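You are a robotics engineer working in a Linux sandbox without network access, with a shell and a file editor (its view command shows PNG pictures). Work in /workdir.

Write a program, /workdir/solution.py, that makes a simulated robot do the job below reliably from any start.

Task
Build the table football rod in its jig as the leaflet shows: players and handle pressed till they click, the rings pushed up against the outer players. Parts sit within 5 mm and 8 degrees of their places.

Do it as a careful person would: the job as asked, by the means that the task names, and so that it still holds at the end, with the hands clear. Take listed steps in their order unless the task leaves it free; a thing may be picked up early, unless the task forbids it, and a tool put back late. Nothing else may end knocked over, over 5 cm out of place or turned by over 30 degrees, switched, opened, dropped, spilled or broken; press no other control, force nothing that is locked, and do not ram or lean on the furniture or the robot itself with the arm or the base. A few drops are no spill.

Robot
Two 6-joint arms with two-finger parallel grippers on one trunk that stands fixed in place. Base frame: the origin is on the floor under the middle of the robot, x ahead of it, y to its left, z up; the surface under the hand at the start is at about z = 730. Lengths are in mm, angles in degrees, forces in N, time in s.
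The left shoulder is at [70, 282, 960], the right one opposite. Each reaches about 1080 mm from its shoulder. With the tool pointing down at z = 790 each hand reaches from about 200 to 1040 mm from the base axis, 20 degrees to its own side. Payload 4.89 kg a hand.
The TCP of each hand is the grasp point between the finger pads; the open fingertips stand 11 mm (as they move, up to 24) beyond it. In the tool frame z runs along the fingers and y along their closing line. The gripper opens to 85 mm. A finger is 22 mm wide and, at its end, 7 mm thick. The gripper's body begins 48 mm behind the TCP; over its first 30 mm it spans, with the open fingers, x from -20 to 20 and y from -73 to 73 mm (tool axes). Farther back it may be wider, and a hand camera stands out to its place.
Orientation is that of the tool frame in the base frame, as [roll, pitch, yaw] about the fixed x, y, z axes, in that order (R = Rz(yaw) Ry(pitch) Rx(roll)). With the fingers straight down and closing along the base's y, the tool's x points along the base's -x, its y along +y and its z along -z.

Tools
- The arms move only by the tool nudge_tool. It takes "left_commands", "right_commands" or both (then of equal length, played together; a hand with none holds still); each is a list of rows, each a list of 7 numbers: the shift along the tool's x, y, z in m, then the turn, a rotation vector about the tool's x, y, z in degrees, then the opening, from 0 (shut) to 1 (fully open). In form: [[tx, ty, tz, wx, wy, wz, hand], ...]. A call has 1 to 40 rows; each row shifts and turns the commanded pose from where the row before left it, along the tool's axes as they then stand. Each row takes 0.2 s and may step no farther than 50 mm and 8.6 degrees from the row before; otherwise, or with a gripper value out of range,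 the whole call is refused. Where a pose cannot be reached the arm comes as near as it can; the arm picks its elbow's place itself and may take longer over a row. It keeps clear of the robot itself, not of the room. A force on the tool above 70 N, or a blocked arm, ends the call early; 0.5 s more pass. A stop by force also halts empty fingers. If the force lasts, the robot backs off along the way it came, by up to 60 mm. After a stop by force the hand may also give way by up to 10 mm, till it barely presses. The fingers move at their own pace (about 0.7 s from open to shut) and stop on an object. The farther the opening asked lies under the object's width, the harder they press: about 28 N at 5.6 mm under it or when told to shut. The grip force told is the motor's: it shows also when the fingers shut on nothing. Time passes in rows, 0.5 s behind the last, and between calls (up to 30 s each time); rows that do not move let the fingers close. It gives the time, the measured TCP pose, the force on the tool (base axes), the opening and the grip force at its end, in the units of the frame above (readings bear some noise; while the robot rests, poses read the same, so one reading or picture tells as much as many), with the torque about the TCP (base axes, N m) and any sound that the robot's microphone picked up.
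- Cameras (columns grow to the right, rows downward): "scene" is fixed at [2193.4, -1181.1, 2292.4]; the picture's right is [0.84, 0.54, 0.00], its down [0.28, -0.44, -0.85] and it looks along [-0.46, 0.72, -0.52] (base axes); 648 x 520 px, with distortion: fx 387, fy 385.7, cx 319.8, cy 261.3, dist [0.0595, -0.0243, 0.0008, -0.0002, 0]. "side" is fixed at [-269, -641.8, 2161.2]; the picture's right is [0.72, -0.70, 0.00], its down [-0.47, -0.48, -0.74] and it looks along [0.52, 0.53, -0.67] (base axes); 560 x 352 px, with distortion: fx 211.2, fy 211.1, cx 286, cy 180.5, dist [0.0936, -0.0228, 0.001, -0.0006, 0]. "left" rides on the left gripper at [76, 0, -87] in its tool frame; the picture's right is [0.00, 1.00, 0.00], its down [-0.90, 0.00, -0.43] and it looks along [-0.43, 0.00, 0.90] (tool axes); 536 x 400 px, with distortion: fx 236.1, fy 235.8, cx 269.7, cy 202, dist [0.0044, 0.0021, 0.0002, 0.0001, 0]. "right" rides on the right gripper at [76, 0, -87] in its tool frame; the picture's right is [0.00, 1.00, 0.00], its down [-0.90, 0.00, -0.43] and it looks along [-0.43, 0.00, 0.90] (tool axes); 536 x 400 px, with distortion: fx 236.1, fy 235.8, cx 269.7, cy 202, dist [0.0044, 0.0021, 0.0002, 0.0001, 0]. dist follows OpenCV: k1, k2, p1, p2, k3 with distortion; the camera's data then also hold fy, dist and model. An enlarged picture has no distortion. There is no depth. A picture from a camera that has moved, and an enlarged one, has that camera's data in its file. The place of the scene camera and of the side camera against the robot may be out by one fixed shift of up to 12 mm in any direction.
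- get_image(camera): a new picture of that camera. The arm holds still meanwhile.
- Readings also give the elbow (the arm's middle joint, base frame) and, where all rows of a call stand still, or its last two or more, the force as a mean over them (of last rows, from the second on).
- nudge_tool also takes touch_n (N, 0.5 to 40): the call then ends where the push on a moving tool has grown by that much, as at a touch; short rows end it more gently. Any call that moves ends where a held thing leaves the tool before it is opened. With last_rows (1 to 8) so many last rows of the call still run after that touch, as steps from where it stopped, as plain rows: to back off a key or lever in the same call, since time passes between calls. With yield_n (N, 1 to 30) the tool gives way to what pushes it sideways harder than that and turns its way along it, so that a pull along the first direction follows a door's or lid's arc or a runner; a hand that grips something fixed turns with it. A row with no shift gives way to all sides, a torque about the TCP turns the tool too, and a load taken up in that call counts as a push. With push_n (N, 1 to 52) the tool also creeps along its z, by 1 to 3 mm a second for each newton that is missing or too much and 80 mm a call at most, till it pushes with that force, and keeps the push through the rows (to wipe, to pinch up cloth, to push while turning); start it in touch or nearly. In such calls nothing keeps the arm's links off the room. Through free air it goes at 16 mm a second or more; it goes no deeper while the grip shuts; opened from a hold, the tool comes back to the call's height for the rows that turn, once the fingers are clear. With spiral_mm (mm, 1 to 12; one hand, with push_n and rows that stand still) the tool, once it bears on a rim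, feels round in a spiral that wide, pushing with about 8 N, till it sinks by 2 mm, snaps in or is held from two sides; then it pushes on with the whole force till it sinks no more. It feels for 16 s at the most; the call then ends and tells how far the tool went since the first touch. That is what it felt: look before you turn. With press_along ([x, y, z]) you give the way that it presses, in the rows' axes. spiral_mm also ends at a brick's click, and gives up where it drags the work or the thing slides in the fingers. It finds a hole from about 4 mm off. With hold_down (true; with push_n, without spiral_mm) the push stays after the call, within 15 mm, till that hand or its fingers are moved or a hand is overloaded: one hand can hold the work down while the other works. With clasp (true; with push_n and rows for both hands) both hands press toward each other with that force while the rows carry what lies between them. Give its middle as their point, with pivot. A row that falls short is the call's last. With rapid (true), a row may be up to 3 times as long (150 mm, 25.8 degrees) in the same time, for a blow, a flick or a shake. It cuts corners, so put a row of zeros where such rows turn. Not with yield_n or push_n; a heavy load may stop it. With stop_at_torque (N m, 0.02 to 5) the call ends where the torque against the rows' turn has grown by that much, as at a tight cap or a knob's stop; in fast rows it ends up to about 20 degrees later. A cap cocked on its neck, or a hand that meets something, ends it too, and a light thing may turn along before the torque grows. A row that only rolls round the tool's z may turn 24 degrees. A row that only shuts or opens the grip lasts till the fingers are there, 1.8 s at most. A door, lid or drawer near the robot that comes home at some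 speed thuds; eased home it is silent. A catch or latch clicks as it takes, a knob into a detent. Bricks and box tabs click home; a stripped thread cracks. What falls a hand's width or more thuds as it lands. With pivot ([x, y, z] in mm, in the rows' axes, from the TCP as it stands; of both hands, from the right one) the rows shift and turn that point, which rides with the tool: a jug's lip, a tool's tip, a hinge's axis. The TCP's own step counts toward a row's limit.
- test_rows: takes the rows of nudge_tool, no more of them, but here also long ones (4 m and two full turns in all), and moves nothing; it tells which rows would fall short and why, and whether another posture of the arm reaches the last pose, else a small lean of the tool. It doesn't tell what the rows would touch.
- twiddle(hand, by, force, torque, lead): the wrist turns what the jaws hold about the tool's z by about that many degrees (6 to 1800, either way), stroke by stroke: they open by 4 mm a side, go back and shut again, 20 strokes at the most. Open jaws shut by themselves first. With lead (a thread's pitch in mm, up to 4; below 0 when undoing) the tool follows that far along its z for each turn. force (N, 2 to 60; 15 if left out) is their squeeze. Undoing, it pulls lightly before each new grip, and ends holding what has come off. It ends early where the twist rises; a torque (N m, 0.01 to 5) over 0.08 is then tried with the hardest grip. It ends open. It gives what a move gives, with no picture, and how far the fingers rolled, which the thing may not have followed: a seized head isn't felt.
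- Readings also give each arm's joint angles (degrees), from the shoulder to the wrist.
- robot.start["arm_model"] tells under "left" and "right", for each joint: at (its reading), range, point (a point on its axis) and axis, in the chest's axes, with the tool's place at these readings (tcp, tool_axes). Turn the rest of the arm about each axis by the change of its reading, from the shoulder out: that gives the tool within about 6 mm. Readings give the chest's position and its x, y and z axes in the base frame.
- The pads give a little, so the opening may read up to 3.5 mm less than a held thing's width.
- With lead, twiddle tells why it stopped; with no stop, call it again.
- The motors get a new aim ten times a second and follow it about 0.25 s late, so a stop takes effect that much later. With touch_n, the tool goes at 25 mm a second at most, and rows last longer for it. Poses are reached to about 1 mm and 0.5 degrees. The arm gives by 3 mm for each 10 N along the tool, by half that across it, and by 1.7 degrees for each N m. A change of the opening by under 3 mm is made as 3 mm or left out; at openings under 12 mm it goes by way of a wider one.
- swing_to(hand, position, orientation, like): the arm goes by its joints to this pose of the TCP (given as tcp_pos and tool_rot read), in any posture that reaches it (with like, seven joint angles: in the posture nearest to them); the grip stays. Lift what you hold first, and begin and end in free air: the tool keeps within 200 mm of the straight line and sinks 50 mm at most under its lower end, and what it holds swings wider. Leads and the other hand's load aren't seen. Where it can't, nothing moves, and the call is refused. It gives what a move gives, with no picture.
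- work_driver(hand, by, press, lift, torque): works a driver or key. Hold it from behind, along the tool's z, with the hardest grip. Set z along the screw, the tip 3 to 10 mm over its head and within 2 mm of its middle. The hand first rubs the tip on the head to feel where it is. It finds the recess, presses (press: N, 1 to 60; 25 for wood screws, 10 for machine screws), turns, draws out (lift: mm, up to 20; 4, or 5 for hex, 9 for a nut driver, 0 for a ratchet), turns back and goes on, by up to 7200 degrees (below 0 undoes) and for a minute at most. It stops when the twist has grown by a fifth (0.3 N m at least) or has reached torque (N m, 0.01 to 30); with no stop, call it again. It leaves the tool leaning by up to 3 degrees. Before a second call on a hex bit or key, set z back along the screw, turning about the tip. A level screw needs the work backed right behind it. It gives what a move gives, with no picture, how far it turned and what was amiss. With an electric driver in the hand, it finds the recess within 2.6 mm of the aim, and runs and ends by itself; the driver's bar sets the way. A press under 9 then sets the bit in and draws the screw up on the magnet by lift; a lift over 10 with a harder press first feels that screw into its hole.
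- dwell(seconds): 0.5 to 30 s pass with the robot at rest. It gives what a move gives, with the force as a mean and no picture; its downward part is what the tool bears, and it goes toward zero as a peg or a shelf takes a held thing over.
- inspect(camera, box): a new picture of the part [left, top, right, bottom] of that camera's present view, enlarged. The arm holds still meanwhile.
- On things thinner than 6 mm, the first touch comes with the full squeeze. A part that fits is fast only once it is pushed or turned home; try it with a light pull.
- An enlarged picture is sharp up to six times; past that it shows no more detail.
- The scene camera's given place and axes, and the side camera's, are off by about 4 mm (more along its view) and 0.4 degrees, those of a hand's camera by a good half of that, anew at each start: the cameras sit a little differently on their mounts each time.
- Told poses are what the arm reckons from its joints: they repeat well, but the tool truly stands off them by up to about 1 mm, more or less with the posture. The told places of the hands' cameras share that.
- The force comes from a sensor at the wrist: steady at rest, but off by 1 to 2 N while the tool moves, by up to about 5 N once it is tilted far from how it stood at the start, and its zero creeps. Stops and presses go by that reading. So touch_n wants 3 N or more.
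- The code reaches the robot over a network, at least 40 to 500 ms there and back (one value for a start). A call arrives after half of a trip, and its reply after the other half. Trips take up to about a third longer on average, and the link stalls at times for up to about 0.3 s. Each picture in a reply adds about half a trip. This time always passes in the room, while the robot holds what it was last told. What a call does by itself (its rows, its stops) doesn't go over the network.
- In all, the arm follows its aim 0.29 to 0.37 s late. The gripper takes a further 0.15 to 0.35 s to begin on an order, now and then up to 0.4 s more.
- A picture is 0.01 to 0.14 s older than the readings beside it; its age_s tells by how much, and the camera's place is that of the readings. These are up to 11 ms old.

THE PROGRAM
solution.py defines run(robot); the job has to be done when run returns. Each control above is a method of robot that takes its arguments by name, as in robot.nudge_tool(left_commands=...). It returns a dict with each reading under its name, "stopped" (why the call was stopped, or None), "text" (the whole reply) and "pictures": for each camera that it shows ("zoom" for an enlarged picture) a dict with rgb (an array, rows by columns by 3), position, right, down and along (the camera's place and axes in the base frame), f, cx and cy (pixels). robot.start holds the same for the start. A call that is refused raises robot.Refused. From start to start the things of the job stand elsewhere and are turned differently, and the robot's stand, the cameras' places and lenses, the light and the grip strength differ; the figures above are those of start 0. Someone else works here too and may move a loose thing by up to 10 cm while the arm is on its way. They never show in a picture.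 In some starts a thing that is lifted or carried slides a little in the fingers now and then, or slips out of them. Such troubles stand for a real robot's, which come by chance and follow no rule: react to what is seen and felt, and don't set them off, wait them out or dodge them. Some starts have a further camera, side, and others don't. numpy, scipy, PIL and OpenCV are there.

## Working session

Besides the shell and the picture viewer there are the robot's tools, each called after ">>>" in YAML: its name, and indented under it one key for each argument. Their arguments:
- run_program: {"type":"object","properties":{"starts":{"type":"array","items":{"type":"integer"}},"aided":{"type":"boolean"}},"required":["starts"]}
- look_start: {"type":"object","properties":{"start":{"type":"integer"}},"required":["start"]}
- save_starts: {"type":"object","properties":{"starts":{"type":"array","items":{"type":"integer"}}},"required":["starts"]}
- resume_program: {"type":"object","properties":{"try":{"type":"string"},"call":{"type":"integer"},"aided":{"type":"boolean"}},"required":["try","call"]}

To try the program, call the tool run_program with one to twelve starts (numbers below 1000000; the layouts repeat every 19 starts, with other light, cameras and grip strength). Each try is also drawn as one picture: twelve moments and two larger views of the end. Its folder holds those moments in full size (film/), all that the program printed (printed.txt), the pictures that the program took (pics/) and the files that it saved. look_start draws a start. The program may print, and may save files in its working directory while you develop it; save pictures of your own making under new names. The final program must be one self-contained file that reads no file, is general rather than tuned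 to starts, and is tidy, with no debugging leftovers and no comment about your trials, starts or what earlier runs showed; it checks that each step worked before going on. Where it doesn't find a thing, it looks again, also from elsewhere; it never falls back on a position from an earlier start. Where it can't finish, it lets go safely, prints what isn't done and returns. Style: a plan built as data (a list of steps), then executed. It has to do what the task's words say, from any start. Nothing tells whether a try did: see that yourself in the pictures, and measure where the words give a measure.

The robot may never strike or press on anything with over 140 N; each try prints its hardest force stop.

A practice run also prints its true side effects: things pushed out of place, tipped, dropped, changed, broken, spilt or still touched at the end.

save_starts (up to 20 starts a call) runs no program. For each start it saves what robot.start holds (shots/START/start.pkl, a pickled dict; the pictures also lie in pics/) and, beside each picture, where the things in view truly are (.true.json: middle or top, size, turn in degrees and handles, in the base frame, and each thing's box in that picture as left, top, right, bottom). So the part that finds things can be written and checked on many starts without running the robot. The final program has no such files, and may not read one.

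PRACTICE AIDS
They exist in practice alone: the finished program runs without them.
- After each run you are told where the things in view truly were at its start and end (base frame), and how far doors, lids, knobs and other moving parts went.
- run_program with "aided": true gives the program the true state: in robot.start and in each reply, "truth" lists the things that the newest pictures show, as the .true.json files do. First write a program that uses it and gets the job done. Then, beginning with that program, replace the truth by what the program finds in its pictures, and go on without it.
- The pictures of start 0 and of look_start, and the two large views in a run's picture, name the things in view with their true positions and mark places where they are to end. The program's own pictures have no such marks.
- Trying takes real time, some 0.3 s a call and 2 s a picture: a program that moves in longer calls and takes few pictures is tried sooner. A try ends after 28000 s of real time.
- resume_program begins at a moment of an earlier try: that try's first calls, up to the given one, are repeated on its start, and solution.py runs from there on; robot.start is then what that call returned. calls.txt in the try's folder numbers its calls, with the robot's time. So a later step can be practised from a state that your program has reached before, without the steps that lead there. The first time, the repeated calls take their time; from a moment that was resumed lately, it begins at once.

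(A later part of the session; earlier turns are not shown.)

```bash
cd /workdir && cat src/p5_*.py; sed -n 1,230p src/p6_*.py
```

```text
# ------------------------------------------------------------------ an arm

class Trouble(Exception):
    """Something did not go as planned."""


class Arm:
    def __init__(self, robot, side, last_seen):
        start, self.last_seen = robot.start, last_seen
        self.robot, self.side, self.outward = robot, side, 1 if side == "left" else -1
        self.base = np.add(start["arm_model"][side]["point"][0][:2], start["chest position"][:2])
        self.opening, self.clicks = 85.0, 0
        self.load = None          # what the fingers hold, in the tool's axes
        self.least_width = 0.0    # under this the load is gone
        self.way = []             # the tool's poses from where the load can be left up into free air
        self.jig = None           # where this arm finds the jig
        self.mount = np.eye(4)
        self.read(start)
        self.aim = self.pose      # where the tool stands but for the chance error of each move
        self.camera = Picture(start["pictures"][side], self.mount, None)
        self.camera.told = inverse(self.pose) @ self.camera.told

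    def read(self, reply):
        self.pose = frame(reply[self.side + "_tcp_pos"])
        self.pose[:3, :3] = Rotation.from_euler("xyz", reply[self.side + "_tool_rot"], degrees=True).as_matrix()
        self.width, self.force = reply[self.side + "_grip_width"], np.array(reply[self.side + "_wrist_force"])
        self.clicks += "snap" in reply["text"] or "click" in reply["text"]

    def held(self):
        """The load where it is now, as a list."""
        return [Thing(self.load.kind, self.pose @ self.load.pose)] if self.load else []

    def look(self, at=None, span=0.0):
        """A picture, or an enlarged one of the `span` mm around a point."""
        if at is None:
            data = self.robot.get_image(camera=self.side)["pictures"][self.side]
        else:
            point = carry(inverse(self.pose), at)
            half = span * self.camera.focal * (1, 0.75) / np.linalg.norm(point - self.camera.pose[:3, 3])
            middle = np.clip(self.camera.project(point), half, self.camera.rgb.shape[1::-1] - half)
            box = [int(edge) for edge in (*(middle - half), *(middle + half))]
            data = self.robot.inspect(camera=self.side, box=box)["pictures"]["zoom"]
        return Picture(data, self.mount, Thing(Kind("gripper", gripper_shape(self.width)), self.pose))

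    def bearing(self, pose):
        return np.degrees(np.arctan2(*(pose[:2, 3] - self.base)[::-1]))

    def heading(self, pose):
        """The tool's yaw, counted the way that the wrist can turn."""
        return self.bearing(pose) + (yaw_of(pose) - self.bearing(pose) + 180) % 360 - 180

    def reach(self, pose):
        return np.linalg.norm(pose[:2, 3] - self.base)

    def rows(self, poses, step=45.0, turn=7.5):
        """Rows through the poses in straight lines that bend only to keep away from the shoulder."""
        rows, last = [], self.aim
        for start, goal in zip([self.aim, *poses], poses):
            swing, shift = self.heading(goal) - self.heading(start), goal[:3, 3] - start[:3, 3]
            rest = turn_of(inverse(start) @ frame(turn=(0, 0, -swing)) @ goal)
            count = int(max(np.linalg.norm(shift) / step, (abs(swing) + np.linalg.norm(rest)) / turn)) + 1
            for share in np.arange(1, count + 1) / count:
                pose = frame(turn=(0, 0, swing * share)) @ start @ frame(turn=rest * share)
                pose[:3, 3] = start[:3, 3] + shift * share
                nearest = min(self.reach(start), self.reach(goal), 330)
                pose[:2, 3] = self.base + (pose[:2, 3] - self.base) * max(1, nearest / self.reach(pose))
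                rows.append(self.row(inverse(last) @ pose))
                last = pose
        return rows

    def row(self, change):
        return np.r_[change[:3, 3] / 1000, turn_of(change), self.opening / 85].tolist()

    def can_reach(self, poses):
        rows = self.rows(poses, step=300, turn=60)
        try:
            return "fall short" not in self.robot.test_rows(**{self.side + "_commands": rows})["text"]
        except self.robot.Refused:
            return False

    def play(self, rows, **options):
        """Runs the rows and tells whether they were stopped."""
        for first in range(0, len(rows), 40):
            reply = self.robot.nudge_tool(**{self.side + "_commands": rows[first:first + 40]}, **options)
            self.read(reply)
            for row in rows[first:first + 40]:
                self.aim = self.aim @ frame(np.multiply(row[:3], 1000), row[3:6])
            miss = inverse(self.aim) @ self.pose
            trust = 1 if reply["stopped"] or not slight(miss, 1.3) else 0.35
            self.aim = self.aim @ frame(miss[:3, 3] * trust, turn_of(miss) * trust)
            for thing in self.held():
                self.last_seen[thing.kind] = thing.pose
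                if self.width < self.least_width:
                    self.load, self.opening = None, self.least_width + 13
                    raise Trouble(f"the {thing.kind.name} slipped out of the fingers")
            if reply["stopped"]:
                return True
        return False

    def go(self, *poses, within=1.3):
        """Moves through free air, then makes up for what is left over."""
        for _ in range(3):
            if self.play(self.rows(poses)):
                raise Trouble(f"the {self.side} arm was stopped on its way")
            poses = poses[-1:]
            if slight(inverse(self.pose) @ poses[0], within):
                return
        if distance(self.pose, poses[0]) > within + 2:
            raise Trouble(f"the {self.side} arm falls short")

    def feel(self, *poses, force=6.0, step=2.0):
        """Moves slowly through the poses and tells whether the tool met something on the way."""
        return self.play(self.rows(poses, step) + [self.row(np.eye(4))] * 2, touch_n=force)

    def press(self, direction, limit=42.0, most=21.0):
        """Presses on by small steps till a click or the limit, eases off again and tells whether it clicked."""
        step, clicks, before, steps = self.pose[:3, :3].T @ direction * 1.5, self.clicks, self.force, 0
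        while self.clicks == clicks and (before - self.force) @ direction < limit and 1.5 * steps < most:
            self.play([self.row(frame(step))])
            steps += 1
        while (before - self.force) @ direction > 4 and steps:
            self.play([self.row(frame(-step))])
            steps -= 1
        return self.clicks > clicks

    def grip(self, opening):
        """Sets the fingers, anew where a stop has halted them."""
        self.opening = opening
        for _ in range(3):
            if not self.play([self.row(np.eye(4))]):
                return

    def close_in(self, tool, kind):
        if self.feel(tool, step=5) and distance(self.pose, tool) > 3:
            raise Trouble(f"the fingers met something on their way to the {kind.name}")

    def grasp(self, kind, tool, hold):
        """Moves the open fingers onto a part and shuts them."""
        self.close_in(tool, kind)
        x, _, z = (inverse(self.pose) @ tool)[:3, 3]
        self.grip(kind.squeeze)
        if kind.squeeze:
            self.play([self.row(np.eye(4))] * 2)
        self.least_width = kind.squeeze + 0.6 if kind.squeeze else hold.width - 3.5
        note("grasp", self.side, self.pose, self.width, "hold", hold.tool, hold.cost)
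        if not self.least_width < self.width < hold.width + 2.5:
            self.grip(hold.width + 10)
            raise Trouble(f"the fingers missed the {kind.name}")
        self.load = Thing(kind, frame((x, 0, z)) @ inverse(hold.tool))

    def release(self):
        self.load = None
        self.grip(self.width + 10)


# ------------------------------------------------------------------ the job

ALOFT, HIGH = TABLE + 104, TABLE + 310    # for carrying, and for looking over the table
LANE = 120.0                              # up to this x of the jig the hand can turn clear of the leaflet
VIEWS = ({"right": ((450, -520), (730, -520), (730, -130), (450, -130)), "left": ((730, 260), (450, 260))},
         {"right": ((420, -330), (600, -600), (760, -330), (600, -60)), "left": ((600, 400), (760, 90), (420, 90))})
JIG_VIEWS = (((10, 0, 160), 0, 0), ((0, 40, 150), 90, 0), ((0, 0, 110), 0, 35), ((0, -40, 150), -90, 0))
NEST_TRIES = ((0, 0), (0, 0), (1, 0), (-1, 0), (0, 1), (0, -1), (1, 1), (-1, -1), (-1, 1), (1, -1), (0, 2), (0, -2))
BORE_TRIES = ((0, 0), (0, 1.5), (0, -1.5), (0, 3), (0, -3), (1, 0), (-1, 0), (1, 2), (-1, 2), (1, -2), (-1, -2), (0, 4.5))
WAYS_OUT = [(0, 0), *(level((0, 0, 0), yaw)[:2, 0] * far for far in (35, 70, 110) for yaw in range(0, 360, 45))]
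SURE = 0.55                               # the support from which a match counts


def aloft(pose):
    return raised(pose, max(0, ALOFT - pose[2, 3]))


class Job:
    def __init__(self, robot):
        self.last_seen = {}                    # for each kind, where to look first if one is missing
        self.arms = {side: Arm(robot, side, self.last_seen) for side in ("left", "right")}
        self.out = list(self.arms.values())    # the arms that are not parked
        self.fixed, self.built, self.loose = [], [], []
        self.surveys, self.misses, self.ground = 0, 0, None

    # ---------------------------------------------------------- what is where

    @property
    def jig(self):
        return self.fixed[0].pose

    @property
    def known(self):
        return self.fixed + self.built + self.loose

    def hiders(self, arm, but=None):
        return [thing for thing in self.fixed[:1] + self.built + arm.held() if thing is not but]

    def placed(self, kind, place):
        """The part that has been built in at a place, or None."""
        return next((t for t in self.built if t.kind is kind and distance(t.pose, self.jig @ place) < 150), None)

    def forget(self, thing):
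        (self.built if thing in self.built else self.loose).remove(thing)
        self.last_seen[thing.kind] = thing.pose

    # ---------------------------------------------------------- getting about

    def in_lane(self, pose):
        return frame((min(0, self.jig[0, 3] + LANE - pose[0, 3]), 0, 0)) @ pose if self.fixed else pose

    def route(self, start, goal):
        up, over = aloft(start), aloft(goal)
        if distance(up, over) < 50 and np.linalg.norm(turn_of(inverse(up) @ over)) < 20:
            return [up, over, goal]
        return [up, self.in_lane(up), self.in_lane(over), over, goal]

    def park(self, arm):
        if arm in self.out:
            up = aloft(arm.pose) if self.fixed else raised(arm.pose, max(0, HIGH - arm.pose[2, 3]))
            arm.go(up, self.in_lane(up), tool_pose((400, 560 * arm.outward, HIGH), 0, 15), within=8)
            self.out.remove(arm)

    def other(self, arm):
        return self.arms["left" if arm.side == "right" else "right"]

    def travel(self, arm, goal, within=1.3):
        self.park(self.other(arm))
        self.out = [arm]
        arm.go(*self.route(arm.pose, goal), within=within)

    def nearest_arms(self, *poses):
        return sorted(self.arms.values(), key=lambda arm: max(map(arm.reach, poses)) - 60 * (arm in self.out))

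    def arm_for(self, start, *poses):
        """The arm that can travel to `start` and go on through the poses, or None."""
        for arm in self.nearest_arms(start, *poses):
            if max(map(arm.reach, [start, *poses])) < 1000:
                self.park(self.other(arm))
                if arm.can_reach([*self.route(arm.pose, start), *poses]):
                    return arm
        return None

    # ---------------------------------------------------------- looking

    def look_over_table(self):
        pictures = {"left": [], "right": []}
        for side, views in VIEWS[self.surveys % len(VIEWS)].items():
            arm = self.arms[side]
            self.park(arm)
            self.park(self.other(arm))
            self.out, arm.opening = [arm], 85
            for x, y in views:
                arm.go(tool_pose((x, y, HIGH), 0, 15), within=8)
                pictures[side].append(arm.look())
        self.surveys += 1
        return pictures["right"] + pictures["left"]

    @staticmethod
    def find_jig(pictures):
        view = TopView(pictures, TABLE + 14)
        for _, spot in view.spot(JIG.looks, np.arange(-30, 31, 2), 0.77, view.table()):
            right = [picture for picture in pictures if picture.mount is pictures[0].mount]
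            return locate(right, JIG, raised(spot, -14), (5, 5, 0, 0, 0, 1))[0]
        raise Trouble("the jig is not to be seen")

    def calibrate(self, arm, jig):
        """Finds the jig and the camera's mount together, from views with the tool turned different ways."""
        pictures, matches = [], []
        for (x, y, z), yaw, tilt in JIG_VIEWS:
            self.travel(arm, jig @ tool_pose((x, y + 100 * arm.outward, z), yaw, tilt), within=8)
            pictures.append(arm.look())
        for shift in product((0, -5, 5), (0, -6, 6), (0,)):
            arm.mount[:] = np.eye(4)
            match = locate(pictures, JIG, jig @ frame(shift), (2.5, 2.5, 2.5, 0.1, 0.1, 0.5), (), (2.5, 2.5, 2.5, 0.4, 0.4, 0.4))
            matches.append((*match, arm.mount.copy()))
        jig, _, arm.mount[:] = max(matches, key=lambda match: match[1])
        board = jig @ frame((0, 95 * arm.outward, 0)) @ grip_pose((15, BOARD, 0))
        arm.opening = 0
        self.travel(arm, raised(board, 14))
        if not arm.feel(raised(board, -6), force=4):
            raise Trouble("the jig is not to be felt")
        note("felt", arm.pose[2, 3] - board[2, 3])
        jig = raised(jig, arm.pose[2, 3] - board[2, 3])
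        for _ in range(2):
            jig, support = locate(pictures, JIG, jig, (1, 1, 0, 0.05, 0.05, 0.2), loose_mount=(1, 1, 1, 0.15, 0.15, 0.15))
        note("calibrate", arm.side, jig, support, arm.mount)
        if support < SURE:
            arm.mount[:] = np.eye(4)
            raise Trouble("the jig is not made out")
        arm.jig = jig
        return pictures

    def survey(self, *_):
        """Finds all the loose parts anew, and the first time the jig and the leaflet."""
        pictures = self.look_over_table()
        if not all(arm.jig is not None for arm in self.arms.values()):
            self.fixed = [Thing(JIG, self.find_jig(pictures))]
            for arm in self.arms.values():
                pictures += self.calibrate(arm, self.jig)
                self.fixed[0].pose = arm.jig
        self.ground = TopView(pictures, self.jig[2, 3])
        within = self.ground.table()
        if missing(LEAFLET, self.fixed):
            spots = self.ground.spot(LEAFLET.looks, np.arange(-20, 21), 0.77, within)
            self.fixed += [Thing(LEAFLET, pose) for _, pose in spots[:1]]
        self.loose = find_parts(pictures, self.jig[2, 3], within, self.fixed + self.built)
        self.loose.sort(key=lambda thing: -thing.pose[1, 3])
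        note("survey", *[item for thing in self.fixed + self.loose for item in ("\n   ", thing.kind.name, thing.pose)])

    def search(self):
        """Looks for the parts that are missing where they were last seen, then wherever their colours show."""
        for kind in PARTS:
            if missing(kind, self.known) and kind in self.last_seen:
                self.examine(kind, self.last_seen.pop(kind))
        if any(missing(kind, self.known) for kind in PARTS):
            pictures = self.look_over_table()
            within = TopView(pictures, self.jig[2, 3]).table()
            for picture in pictures:
                picture.fade([thing for thing in self.known if thing.kind is not JIG], 0)
            views = [TopView(pictures, self.jig[2, 3] + height) for height in (12, 30, 48)]
            for kind in PARTS:
                for spot in stray_spots(kind, views, within)[:4] if missing(kind, self.known) else ():
                    if missing(kind, self.known):
                        self.examine(kind, spot)

    def examine(self, kind, near):
        """Looks at a spot from three sides and notes the part if it lies there, or hangs on the rod."""
        spot, aside = level((*near[:2, 3], self.jig[2, 3] + 20), yaw_of(near)), 200 if kind is ROD else 75
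        views = [self.in_lane(tool_pose(spot[:3, 3] + (-10, y, 110), 0, tilt)) for y, tilt in ((aside, 0), (0, 35), (-aside, 0))]
        arm, pictures = self.arm_for(*views), []
        if not arm:
            return
        arm.opening = 85
        for view in views:
            self.travel(arm, view, within=8)
            pictures.append(arm.look() if kind is ROD else arm.look(spot[:3, 3], 120))
        pose, support = make_out(kind, pictures, spot, self.known)
        note("examine", kind.name, spot, "->", pose, support)
        if support > SURE:
            on_axis = np.linalg.norm((inverse(self.jig @ ROD_PLACE) @ pose)[1:3, 3]) < 5
            threaded = kind in (*RINGS, HANDLE) and on_axis
            if threaded:
                y = (inverse(self.jig) @ pose)[1, 3]
                pose = self.jig @ on_rod(y)
            (self.built if threaded else self.loose).insert(0, Thing(kind, pose))

    def find_load(self, arm, pictures):
        """Measures how the load sits in the fingers."""
        kind = arm.load.kind
        squashed = np.diag([1, arm.width / kind.grips[0][2] if kind.squeeze else 1, 1, 1])
        pitch = 0.2 if kind is ROD else 0.4
        tight = np.array([1.5, 0.6, 0.5 if kind.radius else 0.3, 0, pitch, pitch])
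        matches = [locate(pictures, kind, arm.pose @ arm.load.pose @ squashed, tight * wider, self.built)
                   for wider in (1, (4, 1, 14, 0, 12, 1))]
        pose, support = matches[1] if matches[1][1] > matches[0][1] + 0.08 else matches[0]
        load = inverse(arm.pose) @ pose @ inverse(squashed)
        note("load", kind.name, inverse(arm.load.pose) @ load, matches[0][1], "wide", inverse(arm.pose @ arm.load.pose) @ matches[1][0] @ inverse(squashed), matches[1][1])
        if support > 0.35:
            arm.load.pose = frame(load[:3, 3], turn_of(load))

    # ---------------------------------------------------------- taking and leaving

    def hand_fits(self, tool, width):
        """Whether the open hand gets from the lane to a pose without touching anything."""
        hand, near = hand_points(width + 10), backed(tool, 32)
        return (carry(tool, hand)[:, 2].min() > self.jig[2, 3]
                and clear(hand, [tool, near, aloft(near), self.in_lane(aloft(near))], self.known))

    def way_out(self, kind, tool, hold):
        """The way on which a part is lifted, sideways at first if it lies under something; None if there is none."""
        body = carry(inverse(hold.tool), kind.shape.points())
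        both = np.vstack([body, hand_points(hold.width + 10)])
        lift = max(ALOFT - tool[2, 3], TABLE + 70 - carry(tool, body)[:, 2].min(), 20)
        for x, y in WAYS_OUT:
            up, out, top = raised(tool, 4), frame((x, y, 4)) @ tool, frame((x, y, lift)) @ tool
            if clear(both, [up, out] if x or y else [], self.known) and clear(both, [raised(out, 8), top, self.in_lane(top)], self.known):
                return [tool, up, out, top]
        return None

    def plan_grasp(self, thing, place):
        """The arm, the hold and the way out with which a part can be taken; after misses, less plain ones."""
        kind, target, skip = thing.kind, self.jig @ place, (0, 0, 2, 6)[self.misses % 4]
        grasps = ((tool, hold) for tool, hold in ways_to_take(thing, target) if self.hand_fits(tool, hold.width))
        for tool, hold in islice(grasps, skip, skip + 24):
            way = self.way_out(kind, tool, hold)
            if way:
                goal = target @ hold.tool
                entry = goal if kind.length > 100 else target @ frame((90, 0, 0)) @ hold.tool
                arm = self.arm_for(backed(tool, 32), *way, *([*self.route(way[-1], entry), goal] if hold.direct else []))
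```

```bash
cd /workdir && sed -n 231,500p src/p6_*.py; cat src/p7_*.py
```

```text
                if arm:
                    return arm, hold, way
        self.misses += 1
        raise Trouble(f"the {kind.name} lies where no hand can take it")

    def take(self, thing, place):
        """Picks a part up after a look from above and a close one. Gives the arm and its hold; no arm if it isn't there."""
        kind = thing.kind
        self.forget(thing)
        for height, doubts in ((48, (5, 2, 5)), (0, (2, 1.5, 2)), (0, None)):
            on_table = kind in SHELLS and thing.pose[2, 2] > 0.999 and abs(thing.pose[2, 3] - self.jig[2, 3]) < 4
            if on_table:
                thing.pose = level((*thing.pose[:2, 3], self.jig[2, 3]), yaw_of(thing.pose))
            arm, hold, way = self.plan_grasp(thing, place)
            arm.opening, stop = hold.width + 10, raised(backed(way[0], 32), height)
            if doubts or distance(arm.pose, stop) > 8:
                self.travel(arm, stop)
            if doubts:
                picture = arm.look(thing.pose[:3, 3], 100 if kind.length > 50 else 50)
                loose = lying(thing.pose, *np.multiply(doubts, (1, 0.05 if on_table else 1, 0.15 if kind is ROD else 1)))
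                pose, support = locate([picture], kind, thing.pose, loose, self.hiders(arm))
                note("look", kind.name, inverse(thing.pose) @ pose, support)
                if support < SURE:
                    return None, hold
                thing.pose = pose
        self.misses += 1
        arm.go(backed(way[0], 30))
        arm.grasp(kind, way[0], hold)
        arm.way, self.misses = way, 0
        arm.go(*way[1:], within=8)
        return arm, hold

    def put_down(self, arm):
        self.travel(arm, arm.way[-1])
        arm.feel(*arm.way[-2:0:-1], raised(arm.way[0], -5), force=4, step=4)
        arm.release()
        arm.go(backed(arm.pose, 32), within=8)

    def hand_over(self, giver):
        """Passes a shell that is upside down to the other hand, which takes it from its other face."""
        def stance(arm, y, tilt):
            return tool_pose((400, y * arm.outward, TABLE + 250), 90 * arm.outward, tilt)

        taker, kind = self.other(giver), giver.load.kind
        grip = CHEST if inverse(giver.load.pose)[0, 3] + inverse(giver.load.pose)[0, 2] * 24 < 0 else HIPS
        self.travel(giver, stance(giver, 120, 0), within=8)
        self.out, taker.opening = [giver, taker], grip[2] + 10
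        try:
            taker.go(stance(taker, 220, 0), within=8)
            giver.go(stance(giver, 20, 75))
            shell = giver.held()[0].pose
            hold = Hold(min((grip_pose(grip, flip, tilt) for flip in (0, 180) for tilt in (0, -15, -30)),
                            key=lambda tool: np.linalg.norm(turn_of(inverse(shell @ tool) @ stance(taker, 0, 75)))), grip[2], 0)
            taker.go(backed(shell @ hold.tool, 45))
            fingers = Thing(Kind("gripper", gripper_shape(giver.width)), giver.pose)
            found, support = locate([taker.look(shell[:3, 3], 100)], kind, shell, (2.5, 2, 1.5, 0, 2, 1), [fingers])
            note("hand over", inverse(shell) @ found, support, "hold", hold.tool)
            tool = (found if support > 0.4 else shell) @ hold.tool
            taker.go(backed(tool, 25))
            taker.grasp(kind, tool, hold)
            taker.way = []
            giver.release()
        finally:
            for arm in sorted(self.out, key=lambda arm: arm.load is not None):
                arm.go(backed(arm.pose, 50), stance(arm, 220, 0), within=8)
        return taker

    def free_way(self, arm):
        """The way down to a free part of the table for a shell, face up or leaning so that it falls face up."""
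        kind, load = arm.load.kind, arm.load.pose
        spots = sorted(product(np.arange(340, self.jig[0, 3] + 60, 40), np.arange(-520, 521, 40)),
                       key=lambda spot: np.linalg.norm(spot - np.array([450, 330 * arm.outward])))
        for spot in spots:
            area = np.c_[patch((-85, 85), (-85, 85), (13, 13)) + spot, np.full(169, self.jig[2, 3])]
            if (self.ground.at("green", area) > 0.5).mean() < 0.8 or blocked(area + (0, 0, 60), area, self.known).any():
                continue
            for roll, yaw in product((0, 55, -55), (0, 180, 90, -90)):
                pose = level((*spot, self.jig[2, 3] + (18 if roll else 7)), yaw) @ kind.rolled(roll)
                tool = pose @ inverse(load)
                if tool[2, 2] < -0.7 and abs(yaw_of(tool)) < 100 and self.hand_fits(tool, 34) \
                        and arm.can_reach(self.route(arm.pose, tool)):
                    return [tool, raised(tool, 25)]
        raise Trouble(f"there is no room for the {kind.name}")

    def fetch(self, kind, place):
        """Gives the arm that has picked up a part for a place, or None if the place is filled already."""
        for _ in range(8):
            if not self.placed(kind, place):
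                self.search()
            if self.placed(kind, place):
                return None
            things = [thing for thing in self.loose if thing.kind is kind]
            if not things:
                self.survey()
                continue
            arm, hold = self.take(things[0], place)
            if arm and hold.direct:
                return arm
            if arm:
                arm = self.hand_over(arm) if hold.tool[2, 2] > 0.5 else arm
                self.park(self.other(arm))
                arm.way = self.free_way(arm)
                self.put_down(arm)
        raise Trouble(f"no {kind.name} is to be had")

    # ---------------------------------------------------------- the steps

    def lay(self, kind, place):
        """Lowers a shell or the rod into its place, trying a little to each side till it sinks in."""
        arm = self.fetch(kind, place)
        if not arm:
            return
        for dx, dy in NEST_TRIES:
            target = self.aim_at(arm, kind, place)
            tool = target @ frame((dy, dx, 0) if kind is ROD else (dx, dy, 0)) @ inverse(arm.load.pose)
            arm.go(raised(tool, 24), raised(tool, 16))
            arm.go(raised(tool, 9))
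            arm.feel(raised(tool, -3), force=4)
            note("seat", inverse(tool) @ arm.pose, arm.force)
            if arm.pose[2, 3] - tool[2, 3] < 2:
                break
        else:
            raise Trouble(f"the {kind.name} does not sink into its place")
        arm.release()
        arm.go(raised(arm.pose, 45))
        loose = (1.5, 1.5, 1.5, 0, *((0.15, 0.15) if kind is ROD else (1.5, 1)))
        pose, support = locate([arm.look()], kind, target, loose, self.hiders(arm))
        miss = inverse(target) @ pose
        note("confirm", kind.name, miss, support)
        if support < 0.4 or np.linalg.norm(miss[:3, 3]) > 3 or np.linalg.norm(turn_of(miss)) > 2.5:
            raise Trouble(f"the {kind.name} does not lie in its place")
        self.built.append(Thing(kind, pose))

    def aim_at(self, arm, kind, place):
        """Holds the load over its place and measures both. Gives where the load has to go."""
        target, aside = arm.jig @ place, -np.copysign(42, place[1, 3]) * (kind is FRONT)
        self.travel(arm, target @ frame((0, aside, 24)) @ inverse(arm.load.pose))
        pictures = [arm.look(), arm.look(carry(target, (-15, aside / 2, 10)), 80)]
        self.find_load(arm, pictures)
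        if kind is FRONT:
            found, support = locate(pictures, BACK, raised(target, PEDESTAL - AXIS), (1, 0.8, 0.3, 0, 0, 0.5),
                                    self.hiders(arm, but=self.placed(BACK, place)))
            found = raised(found, AXIS - PEDESTAL)
        else:
            found, support = locate(pictures, JIG, arm.jig, (0.5, 0.5, 0.2, 0, 0, 0.05), self.hiders(arm)[1:])
            found = found @ place
        note("target", inverse(target) @ found, support)
        return found if support > 0.4 else target

    def press(self, kind, place):
        """Presses a front shell down with the shut fingers till it clicks."""
        self.lay(kind, place)
        arm = self.nearest_arms(self.jig @ place)[0]
        tool = arm.jig @ place @ grip_pose((13, 14, 0))
        self.travel(arm, raised(tool, 20))
        arm.grip(0)
        if not arm.feel(raised(tool, -4), force=4, step=3) or arm.pose[2, 3] - tool[2, 3] > 2.5:
            self.forget(self.placed(kind, place))
            raise Trouble(f"the {kind.name} does not sit on its pegs")
        note("press from", arm.pose[2, 3] - tool[2, 3])
        clicked = arm.press(-arm.jig[:3, 2])
        note("press", clicked, arm.pose[2, 3] - tool[2, 3])
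        arm.go(raised(tool, 20))
        if not clicked:
            raise Trouble(f"the {kind.name} did not click")

    def thread(self, kind, place):
        """Slips a ring or the handle over the rod's end and slides it up to what is there."""
        arm = self.fetch(kind, place)
        if not arm:
            return
        to_end = level((0, 0, 0), yaw_of(place) - yaw_of(ROD_PLACE)) @ frame(((ROD.length + kind.length) / 2, 0, 0))
        entry, mouth = arm.jig @ ROD_PLACE @ to_end, (15 - kind.length / 2 if kind is HANDLE else 5 - kind.length / 2, 0, 0)

        def tool(depth, dy=0, dz=0):
            return entry @ frame((-depth, dy, dz)) @ inverse(arm.load.pose)

        self.travel(arm, tool(-12))
        for dy, dz in BORE_TRIES:
            pictures = [arm.look(carry(entry, mouth), 48)]
            self.find_load(arm, pictures)
            rod, support = locate(pictures, ROD, arm.jig @ ROD_PLACE, (2, 0.8, 0.2, 0, 0, 0),
                                  self.hiders(arm, but=self.placed(ROD, ROD_PLACE)))
            note("rod", inverse(arm.jig @ ROD_PLACE) @ rod, support)
            entry = rod @ to_end
            arm.go(tool(-4, dy, dz))
            before = arm.force
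            touched = arm.feel(tool(12, dy, dz))
            note("enter", dy, dz, touched, inverse(tool(0)) @ arm.pose, arm.force - before)
            if kind.squeeze:
                self.find_load(arm, [arm.look(carry(entry, mouth), 48)])
            depth = -(inverse(entry) @ arm.held()[0].pose)[0, 3]
            if depth > 7:
                break
            arm.go(frame(entry[:3, 0] * (depth + 12)) @ arm.aim)
        else:
            raise Trouble(f"the {kind.name} does not go onto the rod")
        rest = (inverse(arm.held()[0].pose) @ arm.jig @ place)[0, 3]
        home = frame(entry[:3, 0] * (rest + 0.5) - (0, 0, 0.4)) @ arm.aim
        for _ in range(3):
            touched = arm.feel(home, step=4)
            note("slide", touched, inverse(home) @ arm.pose, arm.force - before)
            if distance(arm.pose, home) < 4:
                break
        self.built.append(arm.held()[0])
        arm.release()
        self.gap(arm, self.built[-1], place)

    def gap(self, arm, thing, place):
        """How far a part on the rod stands out beyond its place, reckoned from the outer player."""
        kind, nest = thing.kind, level((0, np.copysign(NESTS[0], place[1, 3]), AXIS))
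        self.travel(arm, raised(thing.pose @ grip_pose(kind.grips[0]), 45))
        picture = arm.look()
        pose, support = locate([picture], kind, thing.pose, (4, 0.8, 0.5, 0, 0, 0.5), self.hiders(arm, but=thing))
        if support < 0.35:
            self.forget(thing)
            raise Trouble(f"the {kind.name} is not made out on the rod")
        thing.pose = pose
        player, sure = locate([picture], FRONT, arm.jig @ nest, (1, 1, 0.3, 0, 0, 0.5), self.hiders(arm, but=self.placed(FRONT, nest)))
        jig = frame(player[:3, 3] - (arm.jig @ nest)[:3, 3]) @ arm.jig if sure > SURE else arm.jig
        note("gap", kind.name, inverse(jig @ place) @ pose, support, sure)
        return (inverse(jig @ place) @ pose)[0, 3]

    def push_up(self, kind, place):
        """Pushes the outermost ring till the rings lie against the player, or the handle till it clicks."""
        self.thread(kind, place)
        thing = self.placed(kind, place)
        arm = self.nearest_arms(thing.pose)[0]
        behind = {BUFFER: (30, -6, 19), HANDLE: (66, -6, 0)}.get(kind)
        arm.opening = behind[2] if behind else kind.grips[0][2] + 10
        gap = self.gap(arm, thing, place)
        if gap < 1.2 and kind is not HANDLE:
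            return
        middle = arm.jig @ place
        middle[:3, 3] = thing.pose[:3, 3]
        tool, inward = middle @ grip_pose(behind or kind.grips[0]), -middle[:3, 0]
        arm.go(raised(tool, 40))
        arm.close_in(tool, kind)
        if not behind:
            arm.grip(0)
        arm.feel(frame(inward * (gap + {BUFFER: 5.5, HANDLE: 8}.get(kind, 0.5))) @ tool)
        note("pushed", inverse(tool) @ arm.pose)
        clicked = kind is HANDLE and arm.press(inward)
        note("pressed", inverse(tool) @ arm.pose)
        thing.pose = frame(inward * gap) @ thing.pose
        if behind:
            arm.go(frame(-3 * inward) @ arm.aim)
        else:
            arm.release()
        if kind is HANDLE and not clicked:
            raise Trouble("the handle did not click")
        if abs(self.gap(arm, thing, place)) > (4 if kind is HANDLE else 2):
            raise Trouble(f"the {kind.name} is not yet home")

    def recover(self):
        """Puts back what is held and lifts the hands."""
        for arm in list(self.out):
            if arm.load:
                arm.way = arm.way or self.free_way(arm)
                self.put_down(arm)
            arm.grip(arm.opening)
            arm.go(aloft(arm.pose), within=8)


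# ------------------------------------------------------------------ the plan

@dataclass
class Step:
    text: str
    action: object
    kind: Kind = None
    place: np.ndarray = None    # in the jig's axes
    vital: bool = True          # whether the later steps need it


PLAYERS = tuple(zip(("left", "middle", "right"), NESTS))
PLAN = [
    Step("find the jig and the parts", Job.survey),
    *(Step(f"lay the {name} back shell", Job.lay, BACK, level((0, y, PEDESTAL))) for name, y in PLAYERS),
    Step("lay the rod", Job.lay, ROD, ROD_PLACE),
    *(step for name, y in PLAYERS for step in (
        Step(f"lay the {name} front shell", Job.lay, FRONT, level((0, y, AXIS))),
        Step(f"press the {name} player shut", Job.press, FRONT, level((0, y, AXIS)), vital=False))),
    Step("thread the left spacer", Job.thread, SPACER, on_rod(213)),
    Step("thread the left buffer", Job.thread, BUFFER, on_rod(233)),
    Step("thread the right spacer", Job.thread, SPACER, on_rod(-213)),
    Step("thread the right buffer", Job.thread, BUFFER, on_rod(-233)),
    Step("thread the bearing", Job.thread, BEARING, on_rod(-257)),
    Step("put the handle on", Job.thread, HANDLE, on_rod(-335)),
    Step("press the handle home", Job.push_up, HANDLE, on_rod(-335), vital=False),
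    Step("push the right rings up", Job.push_up, BEARING, on_rod(-257), vital=False),
    Step("push the left rings up", Job.push_up, BUFFER, on_rod(233), vital=False),
]
ATTEMPTS = 5


def attempt(text, action, troubles):
    try:
        action()
        return True
    except troubles as trouble:
        print(f"Trouble in '{text}': {trouble}")
        return False


def carry_out(job, step, troubles):
    """Does one step, recovering and trying again where something goes wrong."""
    for _ in range(ATTEMPTS):
        note("STEP", step.text)
        if attempt(step.text, lambda: step.action(job, step.kind, step.place), troubles):
            return True
        any(attempt("recover", job.recover, troubles) for _ in range(2))
    return False


def run(robot):
    job, troubles, undone = Job(robot), (Trouble, robot.Refused), []
    for step in PLAN:
        if any(earlier.vital for earlier in undone) or not carry_out(job, step, troubles):
            undone.append(step)
    for arm in job.arms.values():
        attempt("clear the hands", lambda: job.park(arm), troubles)
    print("Not done: " + "; ".join(step.text for step in undone) if undone else "The rod is built.")
```

```bash
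cd /workdir && cat src/dbg.py; cat build.sh brief.sh res.py; ls runs | tail -20
```

```text
import pickle, time, sys, resource, base64, zlib
LOG, STATES, NOTES = [], {}, open("notes.txt", "w", buffering=1)
RESUME = None
_locate, _run, _carry_out, _print = locate, run, carry_out, print


def note(*items):
    def show(v):
        if isinstance(v, np.ndarray) and v.shape == (4, 4):
            return "(%.1f %.1f %.1f | %.1f %.1f %.1f)" % (*v[:3, 3], *turn_of(v))
        if isinstance(v, np.ndarray):
            return "[" + " ".join("%.1f" % x for x in v) + "]"
        return "%.2f" % v if isinstance(v, (float, np.floating)) else str(v)
    _print(*map(show, items), file=NOTES)


def print(*items):
    _print(*items)
    _print(*items, file=NOTES)


def locate(pictures, kind, guess, loose, hiders=(), loose_mount=(0, 0, 0, 0, 0, 0)):
    pics = [(p.told.copy(), p.centre, p.mount.copy(), p.gripper.pose, p.gripper.kind.shape.solids[0, 1] * 2 + 1) for p in pictures]
    out = _locate(pictures, kind, guess, loose, hiders, loose_mount)
    LOG.append(dict(pics=pics, kind=kind.name, guess=guess.copy(), loose=np.array(loose), by=sys._getframe(1).f_code.co_name,
                    hiders=[(t.kind.name, t.pose.copy()) for t in hiders], out=out))
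    return out


def carry_out(job, step, troubles):
    spy = job.arms["left"].robot
    dump = lambda things: [(t.kind.name, t.pose.copy()) for t in things]
    STATES[step.text] = dict(call=spy.n, fixed=dump(job.fixed), built=dump(job.built), loose=dump(job.loose), surveys=job.surveys,
                             out=[a.side for a in job.out], green=None if job.ground is None else np.packbits(job.ground.share("green") > 0.5),
                             arms={s: dict(jig=a.jig, mount=a.mount.copy(), opening=a.opening, aim=a.aim, pose=a.pose) for s, a in job.arms.items()})
    note("AT call", spy.n, "cpu", time.process_time(), "MB", resource.getrusage(resource.RUSAGE_SELF).ru_maxrss // 1024)
    return _carry_out(job, step, troubles)


class Spy:
    def __init__(self, robot):
        self._r, self.start, self.Refused, self.known, self.n, self.last = robot, robot.start, robot.Refused, [], 0, None
        self.see(robot.start, True)

    def see(self, reply, quiet=False):
        self.truth = reply.get("truth") or []
        for t in self.truth:
            c = np.array(t["centre"])
            if not any(n == t["name"] and np.abs(c - k).max() < 3 for n, k in self.known):
                self.known.append((t["name"], c))
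                if not quiet and "nozzle" not in t["name"]:
                    note("      TRUE", t["name"], t["centre"], t["yaw"], t["tilt"], t["foot_top_z"])

    def __getattr__(self, name):
        def call(**k):
            self.n += 1
            reply = getattr(self._r, name)(**k)
            if name in ("get_image", "inspect"):
                self.see(reply)
            elif name == "nudge_tool":
                self.last, text = reply, reply["text"]
                if "heard" in text or (reply["stopped"] and "as much as was asked" not in str(reply["stopped"])):
                    note("      CALL", self.n, reply.get("clock"), str(reply["stopped"])[:100], text[text.find("heard"):][:40].split("\n")[0] if "heard" in text else "")
            return reply
        return call


def resumed_job(spy):
    state, start = pickle.loads(zlib.decompress(base64.b64decode(RESUME)))
    kinds = {k.name: k for k in (JIG, LEAFLET, BACK, FRONT, ROD, SPACER, BUFFER, BEARING, HANDLE)}
    spy.start, spy.n = start, state["call"]
    job = Job(spy)
    for name in ("fixed", "built", "loose"):
        setattr(job, name, [Thing(kinds[k], p) for k, p in state[name]])
    job.surveys, job.out = state["surveys"], [job.arms[s] for s in state["out"]]
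    job.ground = TopView([], 730)
    job.ground.shares["green"] = np.ones(TopView.SIZE) if state.get("green") is None else np.unpackbits(state["green"]).reshape(TopView.SIZE) * 1.0
    for s, a in job.arms.items():
        d = state["arms"][s]
        a.jig, a.opening, a.aim, a.pose = d["jig"], d["opening"], d["aim"], d["pose"]
        a.mount[:] = d["mount"]
    return job, state["step"]


def run(robot):
    global Job, PLAN
    spy = Spy(robot)
    STATES["start"] = {k: v for k, v in robot.start.items() if k != "pictures"}
    if not RESUME:
        STATES["start"]["pictures"] = {s: {**robot.start["pictures"][s], "rgb": np.zeros_like(robot.start["pictures"][s]["rgb"])} for s in ("left", "right")}
    try:
        if RESUME:
            job, text = resumed_job(spy)
            STATES["start"] = spy.start
            if "experiment" in globals():
                return experiment(job, spy)
            Job = lambda robot: job
            PLAN = PLAN[[s.text for s in PLAN].index(text):]
        _run(spy)
    finally:
        pickle.dump(LOG, open("log.pkl", "wb"))
        pickle.dump(STATES, open("states.pkl", "wb"))


DROPS = None    # (seed, chance per part, kinds)
_play = Arm.play


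def play(self, rows, **options):
    spy = self.robot
    if DROPS and self.load:
        if "rng" not in spy.__dict__:
            spy.rng, spy.load, spy.dropped = np.random.default_rng(DROPS[0] + int(spy.start["left_tcp_pos"][0] * 10)), None, set()
        if spy.load is not self.load:
            step = [k for k in STATES][-1]
            spy.load, spy.left = self.load, None
            if step not in spy.dropped and self.load.kind.name in DROPS[2] and spy.rng.random() < DROPS[1]:
                spy.dropped.add(step)
                spy.left = int(spy.rng.integers(3, 14 if self.load.kind in (*RINGS, HANDLE, ROD) else 22))
        if spy.left is not None and not options:
            if spy.left >= len(rows):
                spy.left -= len(rows)
            else:
                k, spy.left = spy.left, None
                _play(self, rows[:k]) if k else None
                load, opening, self.load = self.load, self.opening, None
                lean = spy.rng.random() < 0.6 and self.pose[2, 3] > 825 and load.kind is not ROD
                if lean:
                    a = spy.rng.uniform(-1, 1, 2) * (40, 25)
                    _play(self, self.rows([raised(self.aim, 25) @ frame(turn=(*a, 0))]))
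                    spin = np.sign(a[0]) * spy.rng.uniform(0, 8)
                    _play(self, [[0, 0, 0, spin, 0, 0, min(1, (self.width + 25) / 85)]] * 3)
                else:
                    _play(self, [r[:6] + [min(1, (self.width + 14) / 85)] for r in rows[k:k + 3]])
                note("      DROP", load.kind.name, self.pose, "lean", lean, "call", spy.n)
                self.load, self.least_width = load, 99
                try:
                    return _play(self, [self.row(np.eye(4))])
                finally:
                    self.opening = 45
    return _play(self, rows, **options)


Arm.play = play
_examine = Job.examine


def examine(self, kind, near):
    spy = self.arms["left"].robot
    n, known = len(LOG), [(t.kind.name, t.pose.copy()) for t in self.known]
    _examine(self, kind, near)
    truth = [t for t in spy.truth if kind.name in t["name"]]
    note("      TRUTH", *[(t["centre"], t["yaw"], t["tilt"], t["foot_top_z"]) for t in truth])
    STATES["start"].setdefault("examined", []).append(dict(kind=kind.name, near=near, known=known, log=(n, len(LOG)), truth=truth, pics=EXAMINED[:]))


Job.examine = examine
_make_out, EXAMINED = make_out, []


def make_out(kind, pictures, spot, known):
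    EXAMINED[:] = [spot, [(p.told.copy(), p.centre, p.mount.copy(), p.gripper.pose, 85) for p in pictures]]
    return _make_out(kind, pictures, spot, known)
cd /workdir; cat src/p[0-7]_*.py src/dbg.py > solution.py; python3 -c "import ast;ast.parse(open('solution.py').read())"; python3 -m pyflakes solution.py 2>/dev/null; wc -l solution.py
grep -h "DROP\|examine\|TRUTH\|Trouble\|hand over\|Not done\|is built\|CALL.*force\|CALL.*block\|STEP\|^grasp" runs/$1*/notes.txt | cut -c1-${2:-210}
"""python3 res.py RUN 'step text' [exp.py]: builds a solution.py that resumes at that step"""
import sys,glob,pickle,base64,zlib,subprocess
subprocess.run('bash build.sh',shell=True)
d=glob.glob(f'runs/{sys.argv[1]}*')[0]; S=pickle.load(open(d+'/states.pkl','rb'))
k=[k for k in S if sys.argv[2] in k][0]; st=dict(S[k],step=k)
with open('solution.py','a') as f:
    f.write('\nRESUME = %r\n'%base64.b64encode(zlib.compress(pickle.dumps((st,S['start'])))).decode())
    if len(sys.argv)>3: f.write(open(sys.argv[3]).read())
print(d,k,'call',st['call'])
026_start13
026_start8
026_start9
027_start11
027_start14
027_start15
027_start16
027_start17
027_start18
027_start19
027_start20
027_start21
027_start3
028_start12
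029_start21
030_start12
031_start14
031_start16
032_start14
032_start16
```

```bash
cd /workdir && bash brief.sh 032_start14 170; ls runs/032_start14
```

```text
STEP find the jig and the parts
STEP lay the left back shell
examine back shell (362.5 246.9 749.6 | 0.0 0.0 -76.4) -> (360.9 180.5 734.6 | -17.1 4.3 98.0) 0.38
      TRUTH ([365.0, 164.0, 739.0], -166.0, 0, [730.0, 748.0]) ([369.0, -277.0, 739.0], -15.0, 0, [730.0, 748.0]) ([559.0, -460.0, 739.0], -154.0, 0, [730.0, 748.0])
examine back shell (365.2 164.6 749.6 | 0.0 0.0 -75.0) -> (365.1 164.2 729.7 | -0.6 0.3 -75.5) 0.79
      TRUTH ([365.0, 164.0, 739.0], -166.0, 0, [730.0, 748.0]) ([369.0, -277.0, 739.0], -15.0, 0, [730.0, 748.0]) ([559.0, -460.0, 739.0], -154.0, 0, [730.0, 748.0])
grasp left (361.6 178.3 756.7 | 110.2 142.3 0.3) 28.10 hold (-15.0 0.0 26.6 | 0.0 180.0 0.0) 0.00
      DROP back shell (419.8 165.0 858.9 | -51.7 -142.2 52.0) lean True call 88
Trouble in 'lay the left back shell': the back shell slipped out of the fingers
STEP lay the left back shell
examine back shell (417.3 142.8 749.6 | 0.0 0.0 -37.0) -> (342.0 80.7 744.0 | -167.6 61.8 1.0) 0.76
      TRUTH ([342.0, 81.0, 739.0], -130.0, 0, [730.0, 748.0]) ([369.0, -277.0, 739.0], -15.0, 0, [730.0, 748.0]) ([559.0, -460.0, 739.0], -154.0, 0, [730.0, 748.0])
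grasp left (331.4 89.0 755.8 | -61.7 -168.1 -2.2) 28.10 hold (-15.0 -0.0 -12.6 | 0.0 0.0 180.0) 80
hand over (2.2 -0.6 -1.0 | -0.0 1.8 -0.0) 0.47 hold (8.2 0.0 28.9 | 0.0 150.0 0.0)
grasp right (400.3 -10.8 944.9 | -79.1 -78.7 -62.6) 33.80 hold (8.2 0.0 28.9 | 0.0 150.0 0.0) 0
examine back shell (419.8 281.0 749.6 | 0.0 0.0 -0.1) -> (416.0 280.7 748.1 | 179.6 0.2 -0.3) 0.78
      TRUTH ([416.0, 281.0, 739.0], 90.0, 180, [730.0, 748.0]) ([369.0, -277.0, 739.0], -15.0, 0, [730.0, 748.0]) ([559.0, -460.0, 739.0], -154.0, 0, [730.0, 748.0])
grasp left (401.0 280.8 760.3 | 0.3 -179.9 0.5) 28.10 hold (-15.0 -0.0 -12.6 | 0.0 0.0 180.0) 80
hand over (0.1 -0.7 0.3 | 0.0 0.2 -0.2) 0.89 hold (8.2 0.0 28.9 | 0.0 150.0 0.0)
grasp right (398.9 -14.5 947.7 | -80.2 -79.6 -61.7) 33.80 hold (8.2 0.0 28.9 | 0.0 150.0 0.0) 0
examine back shell (420.0 280.1 749.6 | 0.0 0.0 -0.1) -> (419.4 280.0 729.8 | -0.0 0.2 0.1) 0.71
      TRUTH ([419.0, 280.0, 739.0], -90.0, 0, [730.0, 748.0]) ([369.0, -277.0, 739.0], -15.0, 0, [730.0, 748.0]) ([559.0, -460.0, 739.0], -154.0, 0, [730.0, 748.0])
grasp left (404.4 279.8 756.4 | -0.5 179.9 -0.2) 28.10 hold (-15.0 0.0 26.6 | 0.0 180.0 0.0) 0.00
STEP lay the middle back shell
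grasp right (365.0 -293.0 756.1 | 110.0 -142.1 -0.1) 28.10 hold (-15.0 0.0 26.6 | 0.0 180.0 0.0) 0.00
      DROP back shell (409.9 -201.4 859.1 | -70.2 149.8 39.2) lean True call 208
Trouble in 'lay the middle back shell': the back shell slipped out of the fingers
STEP lay the middle back shell
examine back shell (418.5 -178.6 749.6 | 0.0 0.0 53.8) -> (391.2 -164.0 729.5 | -1.9 -1.2 62.1) 0.79
      TRUTH ([507.0, 149.0, 770.0], -90.0, 0, [761.0, 779.0]) ([391.0, -163.0, 739.0], -28.0, 0, [730.0, 748.0]) ([559.0, -460.0, 739.0], -154.0, 0, [730.0, 748.0])
grasp right (383.5 -176.9 756.1 | -93.2 153.9 0.1) 28.10 hold (-15.0 0.0 26.6 | 0.0 180.0 0.0) 0.00
STEP lay the right back shell
grasp right (551.7 -446.9 756.2 | 95.4 152.4 0.0) 28.10 hold (-15.0 0.0 26.6 | 0.0 180.0 0.0) 0.00
      DROP back shell (490.5 -231.2 803.2 | 0.3 -179.8 0.2) lean False call 253
Trouble in 'lay the right back shell': the back shell slipped out of the fingers
STEP lay the right back shell
examine back shell (505.5 -231.2 749.6 | 0.0 0.0 -0.1) -> (505.8 -230.4 760.8 | 0.9 -0.2 0.1) 0.77
      TRUTH ([507.0, 149.0, 770.0], -90.0, 0, [761.0, 779.0]) ([506.0, -40.0, 770.0], -90.0, 0, [761.0, 779.0]) ([506.0, -230.0, 770.0], -90.0, 0, [761.0, 779.0])
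grasp right (489.8 -231.3 786.8 | 0.2 179.7 1.6) 28.10 hold (-15.0 0.0 26.6 | 0.0 180.0 0.0) 0.00
STEP lay the rod
grasp right (678.8 -81.1 771.0 | 121.1 120.9 12.8) 15.50 hold (-0.0 0.0 14.0 | 0.0 180.0 0.0) 0.00
STEP lay the left front shell
grasp left (579.3 285.1 756.3 | 175.5 39.4 0.4) 28.10 hold (-15.0 0.0 26.6 | 0.0 180.0 0.0) 0.00
      DROP front shell (520.7 166.1 834.2 | -78.0 -162.0 -0.1) lean False call 318
Trouble in 'lay the left front shell': the front shell slipped out of the fingers
STEP lay the left front shell
examine front shell (529.7 154.6 749.6 | 0.0 0.0 -51.4) -> (534.0 168.6 781.0 | -8.2 10.8 -63.5) 0.70
      TRUTH ([535.0, 168.0, 788.0], -154.0, 10, [773.0, 802.0]) ([387.0, -41.0, 737.0], 6.0, 0, [730.0, 744.0]) ([399.0, -434.0, 737.0], -24.0, 0, [730.0, 744.0])
grasp left (530.1 180.4 808.1 | -93.7 -149.3 -3.6) 29.20 hold (-15.0 0.0 26.6 | 0.0 180.0 0.0) 0.00
STEP press the left player shut
STEP lay the middle front shell
grasp left (388.9 -56.7 756.9 | -133.6 120.3 0.3) 28.10 hold (-15.0 0.0 26.6 | 0.0 180.0 0.0) 0.00
      DROP front shell (491.2 -83.1 825.9 | 0.0 180.0 0.0) lean False call 400
Trouble in 'lay the middle front shell': the front shell slipped out of the fingers
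STEP lay the middle front shell
examine front shell (505.8 -83.1 749.6 | 0.0 0.0 0.0) -> (507.9 -81.9 766.7 | 4.4 -22.9 1.2) 0.77
      TRUTH ([506.0, 150.0, 782.0], -90.0, 0, [775.0, 789.0]) ([505.0, -82.0, 773.0], -90.0, 23, [742.0, 804.0]) ([399.0, -434.0, 737.0], -24.0, 0, [730.0, 744.0])
grasp right (488.3 -83.5 791.5 | -1.7 172.3 3.7) 28.40 hold (-8.8 0.0 28.6 | -0.0 -165.0 -0.0) 8.00
STEP press the middle player shut
STEP lay the right front shell
grasp right (391.6 -448.4 756.4 | -97.8 151.0 0.3) 28.10 hold (-15.0 0.0 26.6 | 0.0 180.0 0.0) 0.00
      DROP front shell (446.9 -304.6 858.8 | 42.1 -158.8 -62.3) lean True call 491
Trouble in 'lay the right front shell': the front shell slipped out of the fingers
STEP lay the right front shell
examine front shell (453.6 -281.2 749.6 | 0.0 0.0 32.6) -> (455.9 -322.5 743.4 | 177.5 27.7 -0.4) 0.77
      TRUTH ([506.0, 150.0, 782.0], -90.0, 0, [775.0, 789.0]) ([507.0, -39.0, 782.0], -90.0, 0, [775.0, 789.0]) ([456.0, -322.0, 737.0], 108.0, 180, [730.0, 744.0])
grasp right (443.0 -326.4 754.6 | 28.1 -177.3 0.6) 28.10 hold (-15.0 -0.0 -12.6 | 0.0 0.0 180.0) 80
hand over (-1.9 -0.5 -1.9 | 0.0 0.7 0.0) 0.83 hold (8.2 0.0 28.9 | 0.0 150.0 0.0)
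grasp left (399.7 12.4 948.3 | 79.2 -79.4 61.6) 33.80 hold (8.2 0.0 28.9 | 0.0 150.0 0.0) 0
examine front shell (460.3 320.9 749.6 | 0.0 0.0 0.1) -> (460.5 320.3 729.7 | -0.8 -0.0 0.3) 0.79
      TRUTH ([506.0, 150.0, 782.0], -90.0, 0, [775.0, 789.0]) ([507.0, -40.0, 782.0], -90.0, 0, [775.0, 789.0]) ([461.0, 321.0, 737.0], -90.0, 0, [730.0, 744.0])
grasp left (446.0 320.3 755.8 | 0.3 -179.9 0.3) 28.10 hold (-15.0 0.0 26.6 | 0.0 180.0 0.0) 0.00
STEP press the right player shut
STEP thread the left spacer
examine spacer (622.5 148.1 749.6 | -0.0 -0.0 -134.2) -> (622.3 148.4 748.9 | -9.0 9.1 -89.7) 0.75
      TRUTH ([622.0, 74.0, 749.0], 0.0, 90, [733.0, 764.0]) ([622.0, 149.0, 749.0], 0.0, 90, [733.0, 764.0])
grasp left (625.1 153.6 765.1 | 121.3 -121.3 -12.2) 28.80 hold (5.5 0.0 16.8 | 0.0 180.0 0.0) 0.00
STEP thread the left buffer
grasp left (622.4 -74.6 766.7 | -128.1 126.3 0.1) 32.00 hold (-0.0 0.0 15.6 | 0.0 180.0 0.0) 0.00
STEP thread the right spacer
grasp right (622.7 66.4 765.5 | -127.1 -127.1 -0.3) 29.50 hold (5.5 0.0 16.8 | 0.0 180.0 0.0) 0.00
STEP thread the right buffer
grasp right (622.0 -140.7 766.7 | -127.2 -127.2 0.0) 32.00 hold (-0.0 0.0 15.6 | 0.0 180.0 0.0) 0.00
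STEP thread the bearing
grasp right (622.7 1.7 766.1 | -127.6 -126.9 0.2) 36.00 hold (2.0 0.0 14.3 | 0.0 180.0 0.0) 0.00
STEP put the handle on
grasp right (621.8 -271.7 766.0 | 126.9 127.1 0.3) 32.00 hold (15.0 0.0 15.7 | 0.0 180.0 0.0) 0.00
STEP press the handle home
STEP push the right rings up
STEP push the left rings up
The rod is built.
calls.txt
film
film.png
log.pkl
notes.txt
pics
printed.txt
solution.py
states.pkl
```

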